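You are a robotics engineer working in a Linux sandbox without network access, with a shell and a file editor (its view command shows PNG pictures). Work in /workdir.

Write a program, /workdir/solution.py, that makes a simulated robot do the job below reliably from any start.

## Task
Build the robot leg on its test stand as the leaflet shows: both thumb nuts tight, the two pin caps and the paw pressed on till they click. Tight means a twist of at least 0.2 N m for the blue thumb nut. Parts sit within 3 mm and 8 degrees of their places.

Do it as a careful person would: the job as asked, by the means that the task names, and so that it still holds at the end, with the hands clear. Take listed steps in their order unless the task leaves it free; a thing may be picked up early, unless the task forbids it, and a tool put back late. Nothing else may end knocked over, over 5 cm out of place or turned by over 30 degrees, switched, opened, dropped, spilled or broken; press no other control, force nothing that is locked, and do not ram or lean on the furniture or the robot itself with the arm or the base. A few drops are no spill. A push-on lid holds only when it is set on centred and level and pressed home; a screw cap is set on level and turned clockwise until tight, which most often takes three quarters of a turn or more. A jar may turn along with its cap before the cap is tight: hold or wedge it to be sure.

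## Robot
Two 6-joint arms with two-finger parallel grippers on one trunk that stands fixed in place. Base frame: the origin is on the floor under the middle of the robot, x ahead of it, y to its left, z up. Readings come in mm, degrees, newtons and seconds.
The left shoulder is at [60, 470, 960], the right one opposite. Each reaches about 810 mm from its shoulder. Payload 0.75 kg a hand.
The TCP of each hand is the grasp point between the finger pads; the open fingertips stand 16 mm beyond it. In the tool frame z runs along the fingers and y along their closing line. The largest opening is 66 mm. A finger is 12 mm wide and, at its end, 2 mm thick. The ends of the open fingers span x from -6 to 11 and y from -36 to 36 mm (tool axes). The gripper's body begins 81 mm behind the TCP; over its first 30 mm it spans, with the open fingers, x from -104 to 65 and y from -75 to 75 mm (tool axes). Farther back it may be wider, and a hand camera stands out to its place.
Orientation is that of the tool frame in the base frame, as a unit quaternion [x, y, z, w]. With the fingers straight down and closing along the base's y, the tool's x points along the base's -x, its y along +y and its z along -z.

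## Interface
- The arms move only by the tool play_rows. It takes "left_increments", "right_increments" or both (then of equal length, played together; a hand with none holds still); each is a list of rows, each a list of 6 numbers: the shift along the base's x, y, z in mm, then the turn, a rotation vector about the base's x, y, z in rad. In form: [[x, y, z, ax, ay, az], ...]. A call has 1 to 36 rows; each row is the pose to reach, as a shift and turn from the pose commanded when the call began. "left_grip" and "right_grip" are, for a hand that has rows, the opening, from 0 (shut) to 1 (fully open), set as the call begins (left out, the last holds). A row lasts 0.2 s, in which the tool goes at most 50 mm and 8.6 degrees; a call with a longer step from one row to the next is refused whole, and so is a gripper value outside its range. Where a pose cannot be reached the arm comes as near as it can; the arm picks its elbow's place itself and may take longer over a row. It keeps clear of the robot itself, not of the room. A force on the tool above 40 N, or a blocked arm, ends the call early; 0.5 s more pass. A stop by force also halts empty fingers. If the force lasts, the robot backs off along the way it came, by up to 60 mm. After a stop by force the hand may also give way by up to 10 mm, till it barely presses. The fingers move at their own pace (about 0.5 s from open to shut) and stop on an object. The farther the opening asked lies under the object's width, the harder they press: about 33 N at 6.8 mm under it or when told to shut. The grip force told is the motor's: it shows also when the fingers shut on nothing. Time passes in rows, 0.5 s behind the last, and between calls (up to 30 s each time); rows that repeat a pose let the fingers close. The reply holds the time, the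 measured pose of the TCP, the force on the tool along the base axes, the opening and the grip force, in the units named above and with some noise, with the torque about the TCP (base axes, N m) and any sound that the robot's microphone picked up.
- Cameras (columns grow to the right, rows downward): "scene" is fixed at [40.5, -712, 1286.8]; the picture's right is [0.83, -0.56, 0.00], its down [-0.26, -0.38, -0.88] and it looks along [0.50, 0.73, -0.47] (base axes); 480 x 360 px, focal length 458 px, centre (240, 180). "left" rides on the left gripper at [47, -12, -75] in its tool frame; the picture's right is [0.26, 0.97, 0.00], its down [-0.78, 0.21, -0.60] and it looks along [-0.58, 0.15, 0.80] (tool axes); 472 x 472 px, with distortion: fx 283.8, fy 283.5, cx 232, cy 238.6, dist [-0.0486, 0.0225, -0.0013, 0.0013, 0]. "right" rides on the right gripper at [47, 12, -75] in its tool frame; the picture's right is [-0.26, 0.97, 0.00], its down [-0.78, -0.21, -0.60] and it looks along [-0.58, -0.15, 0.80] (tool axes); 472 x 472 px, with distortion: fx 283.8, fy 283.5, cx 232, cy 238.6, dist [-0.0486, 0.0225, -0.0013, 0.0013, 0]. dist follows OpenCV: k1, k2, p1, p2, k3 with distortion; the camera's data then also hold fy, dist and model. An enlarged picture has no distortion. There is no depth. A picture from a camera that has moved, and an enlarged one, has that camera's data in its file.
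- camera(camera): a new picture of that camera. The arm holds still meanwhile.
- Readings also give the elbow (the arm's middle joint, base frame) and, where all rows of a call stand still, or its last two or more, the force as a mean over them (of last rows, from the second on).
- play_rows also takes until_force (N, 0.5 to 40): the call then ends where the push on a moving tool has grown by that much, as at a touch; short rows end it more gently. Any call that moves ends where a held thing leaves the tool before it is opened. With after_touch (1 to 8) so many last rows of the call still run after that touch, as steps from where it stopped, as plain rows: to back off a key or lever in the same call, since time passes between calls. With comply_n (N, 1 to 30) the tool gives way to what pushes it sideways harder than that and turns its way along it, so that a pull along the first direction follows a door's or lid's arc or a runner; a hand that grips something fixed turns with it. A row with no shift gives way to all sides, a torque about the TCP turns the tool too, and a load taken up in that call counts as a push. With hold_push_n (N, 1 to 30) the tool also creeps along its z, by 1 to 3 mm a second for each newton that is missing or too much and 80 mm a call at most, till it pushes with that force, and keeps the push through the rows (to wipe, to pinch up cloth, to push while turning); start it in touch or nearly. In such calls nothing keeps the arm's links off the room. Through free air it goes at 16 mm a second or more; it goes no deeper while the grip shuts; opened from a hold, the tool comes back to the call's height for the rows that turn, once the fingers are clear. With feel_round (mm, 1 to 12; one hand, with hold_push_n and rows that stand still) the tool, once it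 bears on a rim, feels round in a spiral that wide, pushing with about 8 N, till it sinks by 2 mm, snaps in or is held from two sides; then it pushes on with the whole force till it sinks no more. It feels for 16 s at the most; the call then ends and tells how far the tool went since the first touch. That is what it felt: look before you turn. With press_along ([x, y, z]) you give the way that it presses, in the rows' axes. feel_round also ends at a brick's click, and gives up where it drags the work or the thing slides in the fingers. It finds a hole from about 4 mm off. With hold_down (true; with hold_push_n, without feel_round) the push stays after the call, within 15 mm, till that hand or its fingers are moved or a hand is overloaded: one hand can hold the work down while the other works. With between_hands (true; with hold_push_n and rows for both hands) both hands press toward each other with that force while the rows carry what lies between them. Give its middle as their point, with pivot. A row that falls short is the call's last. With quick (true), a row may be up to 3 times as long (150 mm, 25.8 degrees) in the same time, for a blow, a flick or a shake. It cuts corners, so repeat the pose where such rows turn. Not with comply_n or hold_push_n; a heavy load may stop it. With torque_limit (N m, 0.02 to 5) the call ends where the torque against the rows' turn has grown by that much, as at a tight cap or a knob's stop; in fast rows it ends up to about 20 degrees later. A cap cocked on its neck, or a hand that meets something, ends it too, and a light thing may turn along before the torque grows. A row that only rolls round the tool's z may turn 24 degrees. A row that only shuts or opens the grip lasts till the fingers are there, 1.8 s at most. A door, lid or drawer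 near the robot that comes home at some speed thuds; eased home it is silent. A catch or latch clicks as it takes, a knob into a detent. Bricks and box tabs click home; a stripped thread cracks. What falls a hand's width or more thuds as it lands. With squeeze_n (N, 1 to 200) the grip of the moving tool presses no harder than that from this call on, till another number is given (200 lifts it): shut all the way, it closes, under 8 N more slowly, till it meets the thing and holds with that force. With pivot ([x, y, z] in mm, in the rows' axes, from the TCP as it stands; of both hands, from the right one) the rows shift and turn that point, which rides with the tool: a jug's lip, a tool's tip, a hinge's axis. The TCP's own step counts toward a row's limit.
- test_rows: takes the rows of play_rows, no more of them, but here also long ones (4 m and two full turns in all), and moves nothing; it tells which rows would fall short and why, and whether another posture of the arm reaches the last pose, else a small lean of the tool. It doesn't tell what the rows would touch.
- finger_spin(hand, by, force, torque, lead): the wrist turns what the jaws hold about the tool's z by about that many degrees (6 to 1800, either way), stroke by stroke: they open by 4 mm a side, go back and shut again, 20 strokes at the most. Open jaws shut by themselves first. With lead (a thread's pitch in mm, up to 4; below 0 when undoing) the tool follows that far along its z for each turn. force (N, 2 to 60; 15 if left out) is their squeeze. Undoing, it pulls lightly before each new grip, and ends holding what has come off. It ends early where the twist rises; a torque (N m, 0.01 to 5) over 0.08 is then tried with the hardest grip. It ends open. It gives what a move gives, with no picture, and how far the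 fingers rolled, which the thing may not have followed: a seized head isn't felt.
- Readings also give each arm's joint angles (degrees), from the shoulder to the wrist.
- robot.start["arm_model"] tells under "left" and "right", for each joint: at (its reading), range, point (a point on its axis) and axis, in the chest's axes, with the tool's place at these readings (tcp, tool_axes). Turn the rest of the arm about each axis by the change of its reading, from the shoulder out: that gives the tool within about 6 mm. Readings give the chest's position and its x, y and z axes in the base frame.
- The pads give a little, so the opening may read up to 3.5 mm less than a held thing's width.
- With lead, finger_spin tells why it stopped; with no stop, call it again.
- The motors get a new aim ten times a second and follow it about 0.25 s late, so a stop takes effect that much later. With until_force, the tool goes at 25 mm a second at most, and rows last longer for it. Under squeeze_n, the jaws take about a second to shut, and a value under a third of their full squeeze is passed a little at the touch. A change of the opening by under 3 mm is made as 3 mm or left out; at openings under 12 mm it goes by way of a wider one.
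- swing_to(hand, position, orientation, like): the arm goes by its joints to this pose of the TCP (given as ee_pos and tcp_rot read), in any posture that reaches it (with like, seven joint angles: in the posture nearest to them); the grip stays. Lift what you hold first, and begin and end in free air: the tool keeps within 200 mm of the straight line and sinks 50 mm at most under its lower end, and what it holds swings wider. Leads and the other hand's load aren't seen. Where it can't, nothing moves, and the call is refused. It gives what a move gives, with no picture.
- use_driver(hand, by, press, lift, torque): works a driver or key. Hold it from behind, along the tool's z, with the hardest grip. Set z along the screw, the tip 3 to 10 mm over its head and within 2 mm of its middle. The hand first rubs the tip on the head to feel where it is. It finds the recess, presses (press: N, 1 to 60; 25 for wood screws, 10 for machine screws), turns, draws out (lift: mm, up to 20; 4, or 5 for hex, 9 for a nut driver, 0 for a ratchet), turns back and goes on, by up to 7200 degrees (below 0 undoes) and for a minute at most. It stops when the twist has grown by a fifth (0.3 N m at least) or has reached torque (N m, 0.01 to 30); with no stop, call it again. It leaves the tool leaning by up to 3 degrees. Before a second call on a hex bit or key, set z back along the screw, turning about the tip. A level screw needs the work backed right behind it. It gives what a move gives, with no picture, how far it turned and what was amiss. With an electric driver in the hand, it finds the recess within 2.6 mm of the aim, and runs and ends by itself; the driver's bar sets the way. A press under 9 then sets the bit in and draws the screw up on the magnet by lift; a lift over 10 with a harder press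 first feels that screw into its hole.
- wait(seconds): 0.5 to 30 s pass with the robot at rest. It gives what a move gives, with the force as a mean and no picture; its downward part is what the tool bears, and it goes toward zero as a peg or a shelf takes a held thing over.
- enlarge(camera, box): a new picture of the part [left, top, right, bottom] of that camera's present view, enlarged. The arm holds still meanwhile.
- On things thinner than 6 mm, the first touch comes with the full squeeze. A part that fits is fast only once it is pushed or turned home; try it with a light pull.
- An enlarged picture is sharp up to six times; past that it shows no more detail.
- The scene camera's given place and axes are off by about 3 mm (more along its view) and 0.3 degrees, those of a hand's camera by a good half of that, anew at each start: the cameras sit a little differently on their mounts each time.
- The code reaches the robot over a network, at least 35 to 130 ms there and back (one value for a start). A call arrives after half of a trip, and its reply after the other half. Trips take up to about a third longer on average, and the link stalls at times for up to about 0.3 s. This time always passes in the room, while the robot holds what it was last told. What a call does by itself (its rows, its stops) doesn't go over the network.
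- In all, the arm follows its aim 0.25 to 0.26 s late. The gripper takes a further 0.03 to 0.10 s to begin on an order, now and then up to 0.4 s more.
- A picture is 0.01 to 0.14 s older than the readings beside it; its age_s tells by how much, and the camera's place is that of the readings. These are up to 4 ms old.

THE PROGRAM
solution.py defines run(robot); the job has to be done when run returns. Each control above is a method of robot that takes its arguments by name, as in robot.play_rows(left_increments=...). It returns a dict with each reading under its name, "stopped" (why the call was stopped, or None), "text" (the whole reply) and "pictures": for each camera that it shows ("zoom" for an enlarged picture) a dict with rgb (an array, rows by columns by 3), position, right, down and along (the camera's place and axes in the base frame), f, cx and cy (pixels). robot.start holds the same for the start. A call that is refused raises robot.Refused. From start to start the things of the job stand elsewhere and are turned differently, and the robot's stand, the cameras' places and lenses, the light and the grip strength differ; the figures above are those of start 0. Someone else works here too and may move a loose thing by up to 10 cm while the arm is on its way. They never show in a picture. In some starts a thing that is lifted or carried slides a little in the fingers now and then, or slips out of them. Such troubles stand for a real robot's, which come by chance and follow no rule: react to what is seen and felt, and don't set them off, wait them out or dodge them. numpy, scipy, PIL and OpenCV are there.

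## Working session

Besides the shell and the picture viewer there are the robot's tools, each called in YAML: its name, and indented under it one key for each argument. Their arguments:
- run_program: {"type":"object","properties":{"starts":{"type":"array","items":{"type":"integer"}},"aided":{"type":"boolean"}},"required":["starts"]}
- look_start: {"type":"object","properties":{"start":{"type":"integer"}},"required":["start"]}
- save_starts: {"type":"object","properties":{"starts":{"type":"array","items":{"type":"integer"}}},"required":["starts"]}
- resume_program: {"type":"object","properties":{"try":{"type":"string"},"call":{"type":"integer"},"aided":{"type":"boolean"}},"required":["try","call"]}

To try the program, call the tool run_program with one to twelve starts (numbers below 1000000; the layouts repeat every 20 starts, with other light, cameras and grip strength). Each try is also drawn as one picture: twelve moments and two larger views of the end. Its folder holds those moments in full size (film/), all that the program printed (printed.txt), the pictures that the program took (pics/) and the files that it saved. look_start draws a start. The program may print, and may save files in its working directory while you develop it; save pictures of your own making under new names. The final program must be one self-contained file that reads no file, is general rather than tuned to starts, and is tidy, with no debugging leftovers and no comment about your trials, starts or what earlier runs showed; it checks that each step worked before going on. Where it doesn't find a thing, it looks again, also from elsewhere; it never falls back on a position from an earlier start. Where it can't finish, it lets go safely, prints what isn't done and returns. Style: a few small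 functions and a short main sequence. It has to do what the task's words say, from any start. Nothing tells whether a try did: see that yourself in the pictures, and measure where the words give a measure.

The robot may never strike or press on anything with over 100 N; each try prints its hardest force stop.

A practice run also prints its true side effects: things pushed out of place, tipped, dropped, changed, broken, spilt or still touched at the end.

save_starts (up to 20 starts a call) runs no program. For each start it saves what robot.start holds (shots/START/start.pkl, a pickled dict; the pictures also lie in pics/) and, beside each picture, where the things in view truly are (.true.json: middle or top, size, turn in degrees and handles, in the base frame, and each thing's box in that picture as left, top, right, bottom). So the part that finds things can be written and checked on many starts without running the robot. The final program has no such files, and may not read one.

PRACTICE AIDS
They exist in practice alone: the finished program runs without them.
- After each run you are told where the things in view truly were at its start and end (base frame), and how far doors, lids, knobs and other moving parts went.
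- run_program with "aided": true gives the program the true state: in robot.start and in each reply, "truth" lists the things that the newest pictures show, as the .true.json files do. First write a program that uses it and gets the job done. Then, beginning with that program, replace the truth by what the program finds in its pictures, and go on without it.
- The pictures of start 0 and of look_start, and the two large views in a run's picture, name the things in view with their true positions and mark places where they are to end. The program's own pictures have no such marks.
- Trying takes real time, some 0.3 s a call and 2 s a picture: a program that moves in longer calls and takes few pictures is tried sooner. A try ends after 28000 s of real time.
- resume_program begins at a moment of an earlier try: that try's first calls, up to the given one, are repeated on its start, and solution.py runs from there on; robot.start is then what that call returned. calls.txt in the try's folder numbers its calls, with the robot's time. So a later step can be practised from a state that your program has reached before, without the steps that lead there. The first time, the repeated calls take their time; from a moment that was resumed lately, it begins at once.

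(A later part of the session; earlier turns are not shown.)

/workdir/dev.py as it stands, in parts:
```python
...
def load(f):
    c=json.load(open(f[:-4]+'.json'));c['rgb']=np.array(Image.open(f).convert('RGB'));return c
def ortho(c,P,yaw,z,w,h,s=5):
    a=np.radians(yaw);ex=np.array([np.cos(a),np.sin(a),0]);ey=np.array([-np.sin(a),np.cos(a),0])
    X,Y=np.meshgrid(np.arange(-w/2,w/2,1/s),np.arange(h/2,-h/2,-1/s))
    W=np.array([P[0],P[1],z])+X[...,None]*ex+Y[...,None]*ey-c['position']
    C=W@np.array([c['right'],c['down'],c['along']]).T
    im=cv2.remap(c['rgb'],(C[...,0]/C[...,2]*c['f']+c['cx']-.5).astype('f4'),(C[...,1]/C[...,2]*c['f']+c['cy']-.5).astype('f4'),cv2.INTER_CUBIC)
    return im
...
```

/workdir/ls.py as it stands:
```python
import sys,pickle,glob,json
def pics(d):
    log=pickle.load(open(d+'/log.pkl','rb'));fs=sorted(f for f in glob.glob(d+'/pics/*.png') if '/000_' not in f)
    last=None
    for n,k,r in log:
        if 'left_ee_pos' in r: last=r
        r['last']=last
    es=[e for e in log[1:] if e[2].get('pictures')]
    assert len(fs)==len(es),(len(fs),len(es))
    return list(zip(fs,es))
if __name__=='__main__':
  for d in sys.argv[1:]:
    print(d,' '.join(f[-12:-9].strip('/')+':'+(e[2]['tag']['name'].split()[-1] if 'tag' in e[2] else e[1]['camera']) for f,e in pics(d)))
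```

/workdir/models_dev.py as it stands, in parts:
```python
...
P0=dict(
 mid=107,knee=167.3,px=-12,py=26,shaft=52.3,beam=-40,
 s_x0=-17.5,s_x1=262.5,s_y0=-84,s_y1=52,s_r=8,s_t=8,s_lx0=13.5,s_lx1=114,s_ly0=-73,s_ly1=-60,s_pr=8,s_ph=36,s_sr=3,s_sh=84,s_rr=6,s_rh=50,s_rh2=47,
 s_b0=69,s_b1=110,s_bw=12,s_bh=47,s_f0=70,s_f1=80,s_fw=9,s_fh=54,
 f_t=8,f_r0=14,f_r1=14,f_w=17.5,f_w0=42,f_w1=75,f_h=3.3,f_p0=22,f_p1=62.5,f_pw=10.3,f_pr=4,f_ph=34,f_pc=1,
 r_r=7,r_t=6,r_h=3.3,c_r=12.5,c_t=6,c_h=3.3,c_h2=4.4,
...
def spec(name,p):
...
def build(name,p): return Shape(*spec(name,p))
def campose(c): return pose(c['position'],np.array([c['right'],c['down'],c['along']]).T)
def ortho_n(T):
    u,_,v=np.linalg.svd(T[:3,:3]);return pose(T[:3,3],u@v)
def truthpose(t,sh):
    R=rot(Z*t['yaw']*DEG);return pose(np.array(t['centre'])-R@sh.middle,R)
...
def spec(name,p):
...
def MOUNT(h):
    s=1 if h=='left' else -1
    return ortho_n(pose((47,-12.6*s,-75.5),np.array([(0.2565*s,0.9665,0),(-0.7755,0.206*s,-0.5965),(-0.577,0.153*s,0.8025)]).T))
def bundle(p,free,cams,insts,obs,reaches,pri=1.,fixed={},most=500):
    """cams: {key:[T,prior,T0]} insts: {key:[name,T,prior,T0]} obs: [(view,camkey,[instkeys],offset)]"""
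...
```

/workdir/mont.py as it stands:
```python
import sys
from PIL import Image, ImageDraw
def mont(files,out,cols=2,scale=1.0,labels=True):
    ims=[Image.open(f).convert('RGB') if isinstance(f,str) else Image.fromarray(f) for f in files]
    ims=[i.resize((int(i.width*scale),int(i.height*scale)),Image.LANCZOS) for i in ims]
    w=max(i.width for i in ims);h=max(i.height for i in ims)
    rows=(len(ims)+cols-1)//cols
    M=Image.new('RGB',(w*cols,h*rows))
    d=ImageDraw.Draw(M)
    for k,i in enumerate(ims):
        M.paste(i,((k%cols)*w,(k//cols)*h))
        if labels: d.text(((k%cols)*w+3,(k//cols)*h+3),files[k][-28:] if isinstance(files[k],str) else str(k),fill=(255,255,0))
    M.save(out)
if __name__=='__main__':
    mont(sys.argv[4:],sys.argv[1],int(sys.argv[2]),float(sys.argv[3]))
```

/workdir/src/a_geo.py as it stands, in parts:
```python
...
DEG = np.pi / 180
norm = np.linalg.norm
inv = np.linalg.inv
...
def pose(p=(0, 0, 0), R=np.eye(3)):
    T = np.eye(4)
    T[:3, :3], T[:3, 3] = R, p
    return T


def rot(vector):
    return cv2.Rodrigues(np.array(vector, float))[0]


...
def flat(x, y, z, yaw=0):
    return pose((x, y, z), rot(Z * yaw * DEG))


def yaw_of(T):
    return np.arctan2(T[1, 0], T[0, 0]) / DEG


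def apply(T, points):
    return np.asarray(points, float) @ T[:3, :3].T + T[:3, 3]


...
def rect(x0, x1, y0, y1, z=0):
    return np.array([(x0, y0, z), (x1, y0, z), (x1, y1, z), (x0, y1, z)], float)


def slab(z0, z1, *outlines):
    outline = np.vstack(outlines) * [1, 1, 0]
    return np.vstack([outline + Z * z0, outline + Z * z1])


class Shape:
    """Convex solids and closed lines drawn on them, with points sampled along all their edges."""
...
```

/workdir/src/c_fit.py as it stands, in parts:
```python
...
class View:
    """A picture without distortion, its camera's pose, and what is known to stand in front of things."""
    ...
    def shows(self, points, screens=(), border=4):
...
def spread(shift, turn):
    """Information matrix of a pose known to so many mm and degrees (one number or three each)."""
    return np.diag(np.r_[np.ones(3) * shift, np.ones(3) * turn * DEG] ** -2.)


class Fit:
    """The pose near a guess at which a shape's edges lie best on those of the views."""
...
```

View /workdir/v/a.png

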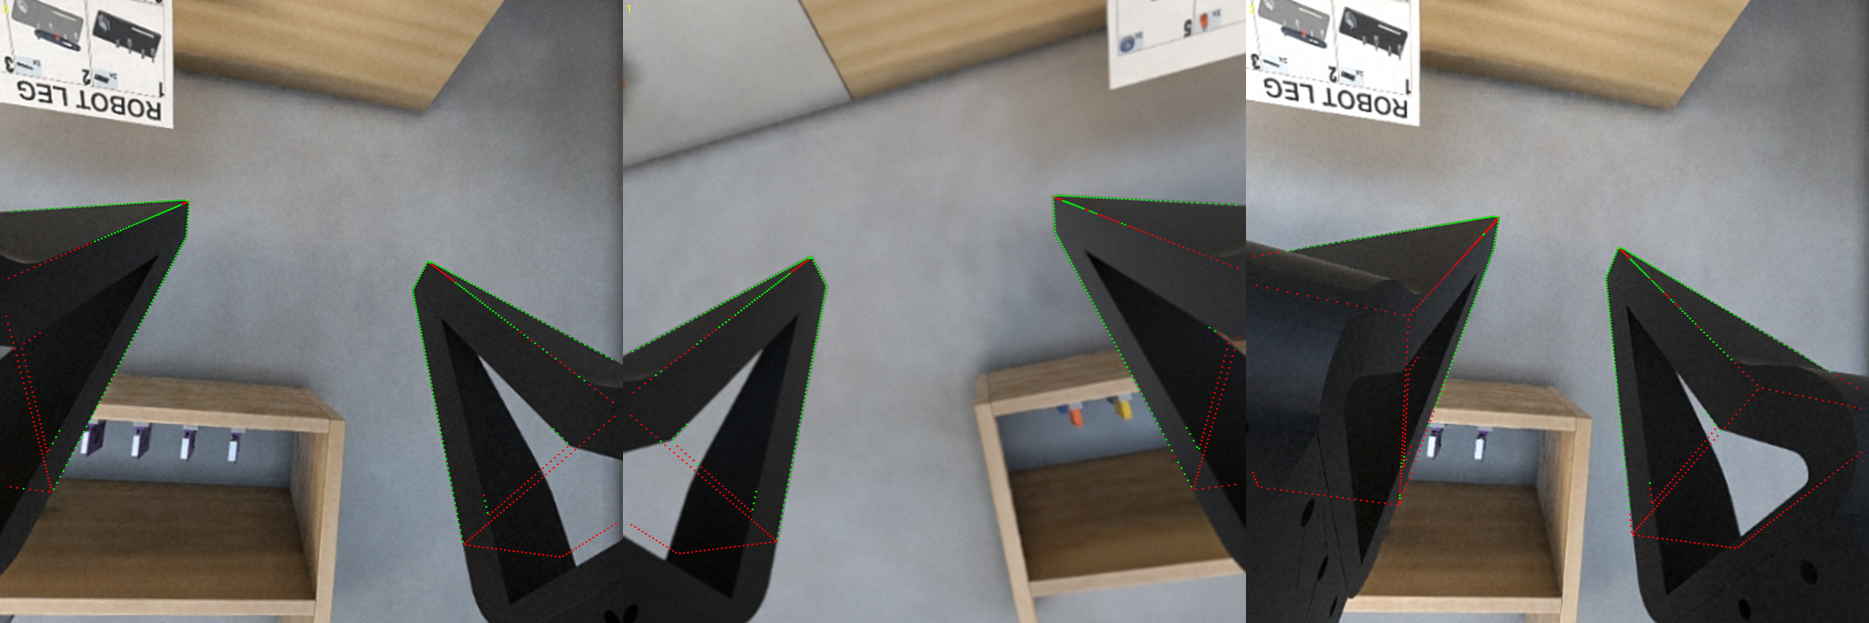

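```bash
cd /workdir; cat > bund.py <<'EOF'
from dev import *
from models_dev import *
import sys
p=dict(P0);p.update(g_x0=-2.2,g_x1=7.9,g_t=1.4,g_X0=-22.2,g_X1=20.3,g_Y0=5,g_Y1=27.8,g_y=0,g_z=17,v_h=34.5,s_rh=52,s_bh=45,s_fh=52,n_len=101,n_qh=24,n_t=15.6)
FM={s:Shape([spec('finger'+s,p)[0][0],slab(-85,-45,rect(-22,29,4,32))*[1,1 if s=='+' else -1,1]]) for s in '+-'}
def screens(h,o): return [(FM[n],inv(MOUNT(h))@pose((0,s*o/2,0)),2.5) for s,n in((1,'+'),(-1,'-'))]
def about(I,d):
    A=np.eye(6);A[:3,3:]=-np.cross(np.eye(3),d);return A.T@I@A
S={n:build(n,p) for n in 'stand frame rod cover shin servo crank bearing spacer cap nut paw L R'.split()}
cams={};insts={};obs=[];reads={}
for d in sorted(glob.glob('runs/00[78]*')):
    log=pickle.load(open(d+'/log.pkl','rb'));tr=log[0][2]['truth'];ks=[]
    for i,t in enumerate(tr):
        n=t['name'].split()[-1]
        if t['tilt'] not in(0,180): continue
        T=truthpose(t,S[n])
        if t['tilt']: T=pose(T[:3,3]+Z*t['size'][2],rot(X*np.pi))
        else: T[2,3]=t['foot_top_z'][0]
        insts[d,i]=[n,T,spread([1,1,.3],[.02,.02,.5]),T];ks.append((d,i))
        if n=='frame':
            T=flat(*t['centre'][:2],740,t['yaw'])@pose((0,102,0));insts[d,'L']=['L',T,spread([3,3,.01],[.01,.01,1]),T];ks.append((d,'L'))
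    c=log[0][2]['pictures']['scene'];T=ortho_n(campose(c));cams[d,'scene']=[T,spread(3,.3),T]
    P=pics(d)
    if '008' in d:
        im=ortho(load(P[1][0]),[450,-220],0,751,500,400,2).astype(float);m=((im[...,1]>im[...,0]*1.08)&(im[...,1]>im[...,2]*.98)).astype('u1')
        cs=max(cv2.findContours(cv2.morphologyEx(m,cv2.MORPH_OPEN,np.ones((7,7))),0,1)[0],key=cv2.contourArea);(x,y),(w,h),a=cv2.minAreaRect(cs)
        T=flat(200+x/2+3,-20-y/2,740,-90-((a+45)%90-45));print(T[:3,3],w/2,h/2,yaw_of(T));insts[d,'R']=['R',T,spread([6,6,.01],[.01,.01,2]),T];ks.append((d,'R'))
    world=Shape([apply(insts[k][1],s) for k in ks for s in spec(insts[k][0],p)[0]],[(apply(insts[k][1],l),insts[k][1][:3,:3]@n) for k in ks for l,n in spec(insts[k][0],p)[1]],3.)
    for f,(n,k,r) in P:
        h=k['camera']
        if n!='enlarge': continue
        c=load(f);v=View(c,ortho_n(campose(c)))
        if h=='scene': ck=(d,'scene');scr=[]
        else:
            ck=(d,h,r['last']['time_s']);scr=screens(h,66)
            if ck not in cams:
                v.screens=[(a,v.T@T,m) for a,T,m in scr];best=None;rng=np.random.default_rng(0)
                I=about(spread(10,3),-v.T[:3,3])
                for tr_ in range(5):
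                    W=pose(v.T[:3,3])@pose(rng.normal(0,5,3)*(tr_>0),rot(rng.normal(0,2*DEG,3)*(tr_>0)))@pose(-v.T[:3,3])
                    F=Fit(world,W,[v],about(spread(10,3),v.T[:3,3]),24,finest=.5,anchor=np.eye(4))
                    if best is None or F.score>best.score: best=F
                    if F.score>.45: break
                T=inv(best.T)@v.T;cams[ck]=[T,spread(10,3),T];reads[ck]=(r['last'],v.T,best.score,f)
        v.T=cams[ck][0]
        vis=[k for k in ks if v.shows(apply(insts[k][1],S[insts[k][0]].points[::10])).sum()>3 and (v.f/norm(insts[k][1][:3,3]-v.T[:3,3])>(1 if S[insts[k][0]].radius<40 else .3))]
        obs.append((v,ck,vis,scr));v.blurred={}
print(np.array([r[2] for r in reads.values()]))
pickle.dump((p,cams,insts,obs,reads),open('b0.pkl','wb'))
EOF
time python3 bund.py
```

```text
[ 463.71 -158.76  740.  ] 257.5498046875 279.0497131347656 -89.85118103027344
[ 513.85 -160.14  740.  ] 293.9509582519531 256.08087158203125 -91.88130164146423
[ 389.21 -197.6   740.  ] 274.0159912109375 250.5596923828125 -91.12330257892609
[0.2  0.46 0.51 0.46 0.36 0.41 0.35 0.34 0.45 0.35 0.37 0.29 0.26 0.35 0.63 0.5  0.49 0.55 0.61 0.17 0.47 0.56 0.61 0.47 0.49 0.43 0.27 0.31 0.29 0.2  0.27 0.3  0.27 0.18 0.26 0.19 0.24 0.3  0.26
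 0.29 0.28 0.26 0.29 0.21 0.23 0.26 0.24 0.27 0.13 0.4  0.45 0.11 0.44 0.3  0.39 0.13 0.43 0.12 0.12 0.23 0.09 0.09 0.14 0.5  0.45 0.36 0.48 0.47 0.22 0.39 0.5  0.46 0.26 0.43 0.28 0.31 0.28 0.26
 0.31 0.24 0.29 0.28 0.31 0.24 0.33 0.25 0.27 0.3  0.33 0.31 0.31 0.29 0.21 0.19 0.35 0.28 0.48 0.49 0.52 0.51 0.46 0.27 0.4  0.44 0.45 0.24 0.48 0.39 0.44 0.29 0.53 0.57 0.5  0.55 0.47 0.5  0.48
 0.57 0.61 0.4  0.45 0.56 0.3  0.29 0.29 0.29 0.3  0.26 0.29 0.28 0.3  0.3  0.26 0.29 0.3  0.21 0.36 0.15 0.28 0.18 0.33 0.29 0.29 0.37]
real	0m31.964s
user	0m33.560s
sys	0m0.859s
```

```bash
cd /workdir; cat > bund2.py <<'EOF'
from dev import *
from models_dev import *
p,cams,insts,obs,reads=pickle.load(open('b0.pkl','rb'))
bad={k for k,r in reads.items() if r[2]<.225}
obs=[o for o in obs if o[1] not in bad];cams={k:v for k,v in cams.items() if k not in bad}
free=[k for k in p if k[:2]!='g_']
p=bundle(p,free,cams,insts,obs,[5,5,4,4,3,3,2,2,1.5,1.5,1,1,.7,.7,.5,.5,.5],pri=.3,fixed={'L_t':11},most=250)
pickle.dump((p,cams,insts,obs,reads),open('b1.pkl','wb'))
for k,v in insts.items():
    if v[0] in('L','R'): print(k,v[1][:3,3],yaw_of(v[1]))
EOF
time python3 bund2.py
```

```text
mid=107.08 knee=167.09(0.09) px=-11.86 py=25.37 shaft=52.09 beam=-39.99 s_x0=-18.03(0.09) s_x1=261.92(0.14) s_y0=-85.06 s_y1=50.99 s_r=10.22(0.26) s_t=8.41 s_lx0=11.87(0.17) s_lx1=112.14(0.13) s_ly0=-73.71 s_ly1=-60.50 s_pr=8.04 s_ph=36.41(0.12) s_sr=2.95 s_sh=82.06(0.12) s_rr=6.02 s_rh=53.47(0.17) s_rh2=46.37(0.13) s_b0=67.23(0.09) s_b1=108.76(0.13) s_bw=13.33 s_bh=46.24(0.13) s_f0=67.80(0.19) s_f1=79.07(0.14) s_fw=9.02(0.10) s_fh=52.57(0.15) f_t=8.04(0.10) f_r0=14.05 f_r1=14.02 f_w=17.52 f_w0=41.19(0.81) f_w1=73.41(1.16) f_h=3.16 f_p0=21.68(0.11) f_p1=62.30(0.10) f_pw=10.30 f_pr=3.78 f_ph=33.39(0.18) f_pc=1.15(0.11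) r_r=7.07 r_t=5.85 r_h=3.18 c_r=12.57 c_t=5.97 c_h=3.15 c_h2=4.11 n_t=15.01(0.09) n_r=16.06 n_pk=11.19 n_l=7.10(0.10) n_lw=12.33(0.22) n_w0=13.09 n_w1=8.27 n_wx=54.98(0.42) n_len=99.81(0.09) n_fr=11.05 n_pr=2.58 n_ph=26.76(0.17) n_qr=3.93 n_qh=23.79(0.16) n_pc=0.01(0.11) n_qc=0.02(0.09) n_in=6.00(1.83) n_d=5.00(1.83) v_l=19.67 v_w=9.93 v_h=33.69(0.11) v_fl=26.70 v_fw=9.30 v_f0=26.65(0.15) v_f1=29.32(0.11) v_sh=10.06 v_hr=4.69 v_top=43.33(0.15) v_dx=24.04 v_dy=5.01 v_dr=2.14 v_p0=5.71(0.12) v_p1=27.23(0.11) v_ha=-2.46(0.85) k_r0=9.64 k_r1=7.08 k_t=7.12(0.10) k_hr=4.60 k_pr=3.01 k_ph=18.85(0.13) k_pc=-0.03 k_ha=-0.51(1.45) b_r=11.01 b_c=0.10 b_h=5.74 b_o=9.13 b_i=6.11 b_b=4.02 a_r=7.17 a_c=0.02 a_h=19.72 a_b=3.23 p_r=8.08 p_c=-0.00 p_h=8.72 p_b=4.11(0.29) t_r=12.80 t_h=13.70(0.12) t_z=5.28(0.13) t_cr=6.86(0.17) t_b=3.27 t_c=-0.01 w_r=16.04 w_h=19.75(0.14) w_t=13.18 w_z=13.43(0.27) w_b=4.22 w_r0=15.60 L_x=124.92 L_y=140.05(0.08) L_t=11.00 L_rw=5.69 L_rh=26.55(0.12) R_x=125.91(0.08) R_y=141.67(0.11) R_rw=6.07(0.12) R_rh=25.97(0.10)
{'stand': np.float64(0.47), 'L': np.float64(0.44), 'servo': np.float64(0.31), 'crank': np.float64(0.31), 'spacer': np.float64(0.28), 'nut': np.float64(0.22), 'paw': np.float64(0.31), 'frame': np.float64(0.44), 'rod': np.float64(0.56), 'cover': np.float64(0.62), 'bearing': np.float64(0.27), 'cap': np.float64(0.34), 'shin': np.float64(0.43), 'R': np.float64(0.26)}
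('runs/007_start11', 'L') [454.8  438.86 740.  ] -90.15543883341594
('runs/007_start13', 'L') [550.6  341.87 740.  ] -94.46448658623098
('runs/007_start2', 'L') [506.05 418.08 740.  ] -96.72657824203439
('runs/008_start11', 'L') [454.84 444.94 740.  ] -90.00552792066675
('runs/008_start11', 'R') [ 460.11 -157.27  740.  ] -90.04320657014708
('runs/008_start3', 'L') [500.26 436.98 740.  ] -98.07401595367257
('runs/008_start3', 'R') [ 512.98 -151.24  740.  ] -91.35177846802875
('runs/008_start7', 'L') [404.81 395.78 740.  ] -89.96418304377235
('runs/008_start7', 'R') [ 392.52 -198.86  740.  ] -91.17179208459845
real	1m4.602s
user	1m6.331s
sys	0m0.756s
```

```bash
cd /workdir; ls; wc -l src/* exp/* *.py
```

```text
an.py
b0.pkl
b1.pkl
bund.py
bund2.py
dev.py
exp
fing.py
ls.py
models_dev.py
mont.py
p1.pkl
pics
runs
shots
solution.py
src
start0
v
  150 src/a_geo.py
  108 src/c_fit.py
   65 exp/base.py
   20 exp/e1.py
   18 exp/e2.py
   27 exp/e3.py
   16 exp/e4.py
   31 exp/e5.py
    6 an.py
   49 bund.py
   10 bund2.py
   25 dev.py
   27 fing.py
   13 ls.py
  126 models_dev.py
   15 mont.py
   96 solution.py
  802 total
```

```bash
cd /workdir; cat src/a_geo.py src/c_fit.py exp/base.py
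```

```text
import itertools

import cv2
import numpy as np
from scipy.spatial import ConvexHull
from scipy.spatial.transform import Rotation

# ---------------------------------------------------------------- poses (4 x 4, mm)

X, Y, Z = np.eye(3)
DEG = np.pi / 180
norm = np.linalg.norm
inv = np.linalg.inv


def unit(v):
    return v / (norm(v, axis=-1, keepdims=True) + 1e-12)


def pose(p=(0, 0, 0), R=np.eye(3)):
    T = np.eye(4)
    T[:3, :3], T[:3, 3] = R, p
    return T


def rot(vector):
    return cv2.Rodrigues(np.array(vector, float))[0]


def rotvec(R):
    return Rotation.from_matrix(R[:3, :3]).as_rotvec()


def flat(x, y, z, yaw=0):
    return pose((x, y, z), rot(Z * yaw * DEG))


def yaw_of(T):
    return np.arctan2(T[1, 0], T[0, 0]) / DEG


def apply(T, points):
    return np.asarray(points, float) @ T[:3, :3].T + T[:3, 3]


def moved(T, step):
    """T shifted and turned about its own origin, both along the outer axes."""
    return pose(T[:3, 3] + step[:3], rot(step[3:]) @ T[:3, :3])


def gap(A, B):
    """The step that moves B to A."""
    return np.r_[A[:3, 3] - B[:3, 3], rotvec(A[:3, :3] @ B[:3, :3].T)]


def swing(a, b):
    """The least turn that takes direction a to b."""
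    axis = np.cross(a, b)
    return rot(unit(axis if norm(axis) > 1e-9 else np.cross(a, [.6, .8, 0])) * np.arctan2(norm(axis), a @ b))


# ---------------------------------------------------------------- shapes


def ring(r, z, x=0, y=0, n=36, start=0):
    a = np.arange(n) * 2 * np.pi / n + start * DEG
    return np.c_[x + r * np.cos(a), y + r * np.sin(a), np.full(n, z)]


def lathe(profile, x=0, y=0, n=36):
    return np.vstack([ring(r, z, x, y, n) for r, z in profile])


def pin(r, z0, z1, x=0, y=0, chamfer=1):
    return lathe([(r, z0), (r, z1 - chamfer), (r - chamfer, z1)], x, y, 24)


def rect(x0, x1, y0, y1, z=0):
    return np.array([(x0, y0, z), (x1, y0, z), (x1, y1, z), (x0, y1, z)], float)


def slab(z0, z1, *outlines):
    outline = np.vstack(outlines) * [1, 1, 0]
    return np.vstack([outline + Z * z0, outline + Z * z1])


class Shape:
    """Convex solids and closed lines drawn on them, with points sampled along all their edges."""

    def __init__(self, solids, lines=(), spacing=1.0, unseen=()):
        self.solids = [np.array(s, float) for s in [*solids, *unseen]]
        hulls = [ConvexHull(s) for s in self.solids]
        self.planes = [np.unique(h.equations.round(5), axis=0) for h in hulls]
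        self.balls = np.array([[*s.mean(0), norm(s - s.mean(0), axis=1).max()] for s in self.solids])
        self.corners = np.vstack([s[h.vertices] for s, h in zip(self.solids, hulls)])
        self.middle = (self.corners.min(0) + self.corners.max(0)) / 2
        self.radius = norm(self.corners - self.middle, axis=1).max()
        vertices, edges = [], []
        for points, hull in zip(self.solids[:len(solids)], hulls):
            for f, k in itertools.product(range(len(hull.simplices)), range(3)):
                normals = hull.equations[[f, hull.neighbors[f, k]], :3]
                if f < hull.neighbors[f, k] and normals[0] @ normals[1] < .9999:
                    edges.append([*np.delete(hull.simplices[f], k) + len(vertices), *normals.ravel(), 0])
            vertices.extend(points)
        for points, normal in lines:
            n = len(points)
            edges += [[len(vertices) + i, len(vertices) + (i + 1) % n, *normal, *normal, 1] for i in range(n)]
            vertices.extend(points)
        vertices, edges = np.array(vertices), np.array(edges)
        ends = edges[:, :2].astype(int)
        count = np.ceil(norm(vertices[ends[:, 1]] - vertices[ends[:, 0]], axis=1) / spacing).astype(int)
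        share = np.concatenate([(np.arange(n) + .5) / n for n in count])[:, None]
        edges, ends = np.repeat(edges, count, 0), np.repeat(ends, count, 0)
        a, b, n1, n2 = vertices[ends[:, 0]], vertices[ends[:, 1]], edges[:, 2:5], edges[:, 5:8]
        points = a + share * (b - a)
        keep = ~self.inside(points, -.1)
        for out, face in ((n1, n2), (n2, n1)):
            along = unit(out - face * np.sum(out * face, 1, keepdims=True))
            flush = self.inside(points + .3 * along - .05 * face) & ~self.inside(points + .3 * along + .05 * face)
            keep &= ~flush | (edges[:, 8] > 0)
        self.points, self.tangents, self.n1, self.n2 = points[keep], unit(b - a)[keep], n1[keep], n2[keep]
        self.crease = ((np.sum(n1 * n2, 1) < .9) | (edges[:, 8] > 0))[keep]
        self.vertices, self.ends, self.share = vertices, ends[keep], share[keep]  # DEV

    def distance(self, points):
        """A lower bound of each point's distance from the shape; negative inside."""
        return np.min([(points @ p[:, :3].T + p[:, 3]).max(1) for p in self.planes], axis=0)

    def inside(self, points, margin=0.):
        return self.distance(points) < margin

    def hides(self, points, eye, margin):
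        """Which points cannot be seen from the eye, with the solids grown by the margin."""
        hidden = np.zeros(len(points), bool)
        rays = unit(points - eye)
        for planes, ball in zip(self.planes, self.balls):
            near = np.flatnonzero(~hidden & (norm(np.cross(rays, ball[:3] - eye), axis=1) < ball[3] + 2 * abs(margin)))
            start = points[near] @ planes[:, :3].T + planes[:, 3] - margin
            slope = planes[:, :3] @ eye + planes[:, 3] - margin - start
            t = -start / np.where(abs(slope) < 1e-9, 1e-9, slope)
            enter = np.where(slope <= -1e-9, t, 0).max(1, initial=0)
            hidden[near] = enter < np.where(slope > -1e-9, t, 1).min(1, initial=1)
        return hidden

    def outline(self, eye):
        """Indices of the edge points that face the eye."""
        to_eye = eye - self.points
        f1, f2 = np.sum(self.n1 * to_eye, 1) > 0, np.sum(self.n2 * to_eye, 1) > 0
        return np.flatnonzero((f1 != f2) | (self.crease & f1))


# ---------------------------------------------------------------- fitting shapes to pictures


class View:
    """A picture without distortion, its camera's pose, and what is known to stand in front of things."""

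    def __init__(self, picture, T, screens=()):
        self.rgb, self.T, self.screens = np.asarray(picture["rgb"]), T, list(screens)
        self.f, self.centre = picture["f"], np.array([picture["cx"], picture["cy"]]) - .5
        self.size = np.array(self.rgb.shape[1::-1])
        self.blurred = {}

    def project(self, points):
        c = apply(inv(self.T), points)
        return c[..., :2] / np.maximum(c[..., 2:], 1) * self.f + self.centre, c

    def rays(self, pixels):
        d = (np.asarray(pixels, float) - self.centre) / self.f
        return np.concatenate([d, np.ones_like(d[..., :1])], -1) @ self.T[:3, :3].T

    def on_level(self, pixels, z):
        d = self.rays(pixels)
        return self.T[:3, 3] + d * (z - self.T[2, 3]) / np.minimum(d[..., 2:], -1e-3)

    def sample(self, pixels, blur=1.):
        if blur not in self.blurred:
            self.blurred[blur] = cv2.GaussianBlur(np.sqrt(self.rgb.astype("f4") + 12), (0, 0), blur)
        return cv2.remap(self.blurred[blur], pixels.astype("f4"), None, cv2.INTER_LINEAR, borderMode=cv2.BORDER_REPLICATE)

    def shows(self, points, screens=(), border=4):
        pixels, c = self.project(points)
        seen = (c[:, 2] > 15) & (pixels > border).all(1) & (pixels < self.size - 1 - border).all(1)
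        for shape, T, margin in [*screens, *self.screens]:
            back = inv(T)
            seen[seen] = ~shape.hides(apply(back, points[seen]), apply(back, self.T[:3, 3]), margin)
        return seen


class Edges:
    """For each edge point of a shape that a view shows, the colour steps found across it."""

    def __init__(self, view, shape, T, reach, screens=(), most=500):
        index = shape.outline(apply(inv(T), view.T[:3, 3]))
        index = index[view.shows(apply(T, shape.points[index]), [(shape, T, -.1), *screens])]
        self.index = index = index[::len(index) // most + 1]
        self.view, self.local = view, shape.points[index]
        points = apply(T, self.local)
        self.pixels, c = view.project(points)
        along = unit(view.project(points + shape.tangents[index] @ T[:3, :3].T * .1)[0] - self.pixels)
        self.normals = along[:, ::-1] * [1, -1]
        self.scale = view.f / c[:, 2]
        self.offsets = self.weights = np.zeros((0, 5))
        if not len(index):
            return
        pixels = reach * np.median(self.scale)
        step = int(np.clip(pixels // 12 + 1, 1, 6))
        across = np.arange(-int(pixels / step) - 4, int(pixels / step) + 5) * step
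        line = self.pixels[:, None] + across[:, None] * self.normals[:, None]
        profile = sum(view.sample(line + s * step * along[:, None], .7 * step) for s in (-2, 0, 2)) / 3
        slope = norm(profile[:, 2:] - profile[:, :-2], axis=2)
        left, mid, right = slope[:, :-2], slope[:, 1:-1], slope[:, 2:]
        floor = np.percentile(slope, 25, axis=1, keepdims=True)
        peak = np.where((mid > left) & (mid >= right), np.maximum(mid - floor - .08, 0), 0)
        place = across[2:-2] + step * .5 * (left - right) / np.minimum(left + right - 2 * mid, -1e-6)
        best = np.argsort(-peak, axis=1)[:, :5]
        self.offsets = np.take_along_axis(place, best, 1)
        strength = np.take_along_axis(peak, best, 1)
        self.weights = strength / (strength + .5)

    def match(self, T, tolerance):
        """Misses (mm), their weights and their change with a step of T."""
        points = apply(T, self.local)
        pixels, c = self.view.project(points)
        shift = np.sum((pixels - self.pixels) * self.normals, 1)
        misses = (self.offsets - shift[:, None]) / self.scale[:, None]
        width = np.maximum(tolerance, 1 / self.scale)[:, None]
        weights = self.weights / (1 + (misses / width) ** 2) ** 2
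        pick = np.arange(len(points)), weights.argmax(1)
        across = np.c_[self.normals, -np.sum(self.normals * c[:, :2], 1) / c[:, 2]] @ self.view.T[:3, :3].T
        return misses[pick], weights[pick], np.c_[across, np.cross(points - T[:3, 3], across)]


def spread(shift, turn):
    """Information matrix of a pose known to so many mm and degrees (one number or three each)."""
    return np.diag(np.r_[np.ones(3) * shift, np.ones(3) * turn * DEG] ** -2.)


class Fit:
    """The pose near a guess at which a shape's edges lie best on those of the views."""

    def __init__(self, shape, guess, views, prior, reach=4., screens=(), finest=.15, anchor=None):
        self.T = guess
        anchor = guess if anchor is None else anchor
        while True:
            edges = [Edges(view, shape, self.T, reach, screens) for view in views]
            for tolerance in np.array([.6, .5, .4, .3]) * reach:
                misses, weights, slopes = map(np.concatenate, zip(*[e.match(self.T, tolerance) for e in edges]))
                noise = np.concatenate([np.maximum(tolerance, 1.5 / e.scale) for e in edges])
                pull = slopes.T * weights / noise ** 2 / 2
                self.information = pull @ slopes
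                self.T = moved(self.T, np.linalg.solve(self.information + prior, pull @ misses + prior @ gap(anchor, self.T)))
            if reach * .3 <= finest:
                break
            reach = max(reach / 2, finest / .3 - 1e-9)
        self.count = len(weights)
        self.score = weights.sum() / (len(weights) + 10)

import numpy as np, pickle, time, os
from scipy.spatial.transform import Rotation as Rot
np.set_printoptions(precision=2,suppress=True,linewidth=200)
class Log:
    def __init__(s,robot):
        s.r=robot; s.start=robot.start; s.Refused=robot.Refused; s.log=[('start',{},s.strip(robot.start))]
    def strip(s,r):
        d=dict(r)
        if d.get('pictures'): d['pictures']={k:{a:b for a,b in v.items() if a!='rgb'} for k,v in d['pictures'].items()}
        return d
    def __getattr__(s,n):
        f=getattr(s.r,n)
        def g(**k):
            t=time.time(); r=f(**k); d=s.strip(r); d['real']=time.time()-t; s.log.append((n,k,d)); return r
        return g
    def save(s): pickle.dump(s.log,open('log.pkl','wb'))
R0=np.diag([-1.,1,-1])
def rv(v): return Rot.from_rotvec(v).as_matrix()
def down(yaw,tilt=0): return rv([0,0,np.radians(yaw)])@rv([0,-np.radians(tilt),0])@R0
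class Arm:
    def __init__(s,robot,h):
        s.r=robot;s.h=h;s.take(robot.start);s.cp=s.p.copy();s.cR=s.R.copy()
    def take(s,r):
        s.last=r;s.p=np.array(r[s.h+'_ee_pos']);s.R=Rot.from_quat(r[s.h+'_tcp_rot']).as_matrix();s.q=np.array(r[s.h+'_joint angles']);s.f=np.array(r[s.h+'_force'])
    def move(s,p,R=None,step=30,astep=7,hold=2,grip=None,**k):
        p=np.array(p,float);R=s.cR if R is None else R
        d=p-s.cp;w=Rot.from_matrix(R@s.cR.T).as_rotvec()
        n=max(1,int(np.ceil(max(np.linalg.norm(d)/step,np.degrees(np.linalg.norm(w))/astep))))
        rows=[list(np.r_[d,w]*min(1,(i+1)/n)) for i in range(n+hold)]
        k[s.h+'_increments']=rows
        if grip is not None:k[s.h+'_grip']=grip
        r=s.r.play_rows(**k);s.take(r);s.cp=p;s.cR=R
        return r
    def err(s): return np.r_[s.p-s.cp,np.degrees(Rot.from_matrix(s.R@s.cR.T).as_rotvec())]
    def show(s,t=''): print(t,s.h,'t',s.last['time_s'],'p',s.p,'err',s.err(),'f',s.f,'q',s.q,s.last['stopped'])
SIDE={'left':-1,'right':1}
def Ry(a): c,s=np.cos(a),np.sin(a); return np.array([[c,0,s],[0,1,0],[-s,0,c]])
def Rz(a): c,s=np.cos(a),np.sin(a); return np.array([[c,-s,0],[s,c,0],[0,0,1]])
def fk(h,q):
    q=np.radians(q);A=Rz(q[0]);B=A@Ry(q[1]+q[2]);R=B@Rz(q[3])@Ry(q[4])@Rz(q[5])
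    return np.array([60,-470*SIDE[h],960])+A@Ry(q[1])@[59.55,0,300]+B[:,2]*300+R[:,2]*199.8,R
def ik(h,p,R):
    w=p-R[:,2]*199.8-[60,-470*SIDE[h],960];a=np.arctan2(w[1],w[0]);r=np.hypot(w[0],w[1]);D=np.linalg.norm(w);U=np.hypot(59.55,300)
    e=np.arccos(np.clip((D*D-U*U-9e4)/(2*U*300),-1,1));u=np.arctan2(r,w[2])-np.arctan2(300*np.sin(e),U+300*np.cos(e))
    M=(Rz(a)@Ry(u+e)).T@R;o=np.arctan2(59.55,300)
    return np.degrees([a,u-o,e+o,np.arctan2(M[1,2],M[0,2]),np.arccos(M[2,2]),np.arctan2(M[2,1],-M[2,0])])
def qread(h,r): return np.delete(r[h+'_joint angles'],2)*[SIDE[h],1,1,SIDE[h],1,SIDE[h]]
def playq(A,qs,**k):
    rows=[]
    for q in qs:
        p,R=fk(A.h,q);rows.append(list(np.r_[p-A.cp,Rot.from_matrix(R@A.cR.T).as_rotvec()]))
    r=A.r.play_rows(**{A.h+'_increments':rows},**k);A.take(r);A.cp,A.cR=p,R
    A.r.log[-1][2]['qc']=np.array(qs)
    return r
def mount(robot,h):
    s=robot.start;c=s['pictures'][h];R=Rot.from_quat(s[h+'_tcp_rot']).as_matrix()
    return R.T@(np.array(c['position'])-s[h+'_ee_pos']),R.T@np.array([c['right'],c['down'],c['along']]).T
def zoom(A,P,size):
    t,M=mount(A.r,A.h);c=(A.R@M).T@(np.array(P)-A.p-A.R@t);u=c[:2]/c[2]*283+[232,238];w=np.clip(size/c[2]*283/2,39.5,235)
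    u=np.clip(u,w,472-w)
    return A.r.enlarge(camera=A.h,box=[float(x) for x in (u[0]-w,u[1]-w,u[0]+w,u[1]+w)])
def szoom(robot,P,size):
    s=robot.start['pictures']['scene'];c=np.array([s['right'],s['down'],s['along']])@(np.array(P)-s['position']);u=c[:2]/c[2]*s['f']+[240,180];w=np.clip(size/c[2]*s['f']/2,40,240)
    w=np.array([w,w*.75]);u=np.clip(u,w,[480,360]-w)
    return robot.enlarge(camera='scene',box=[float(x) for x in np.r_[u-w,u+w]])
```

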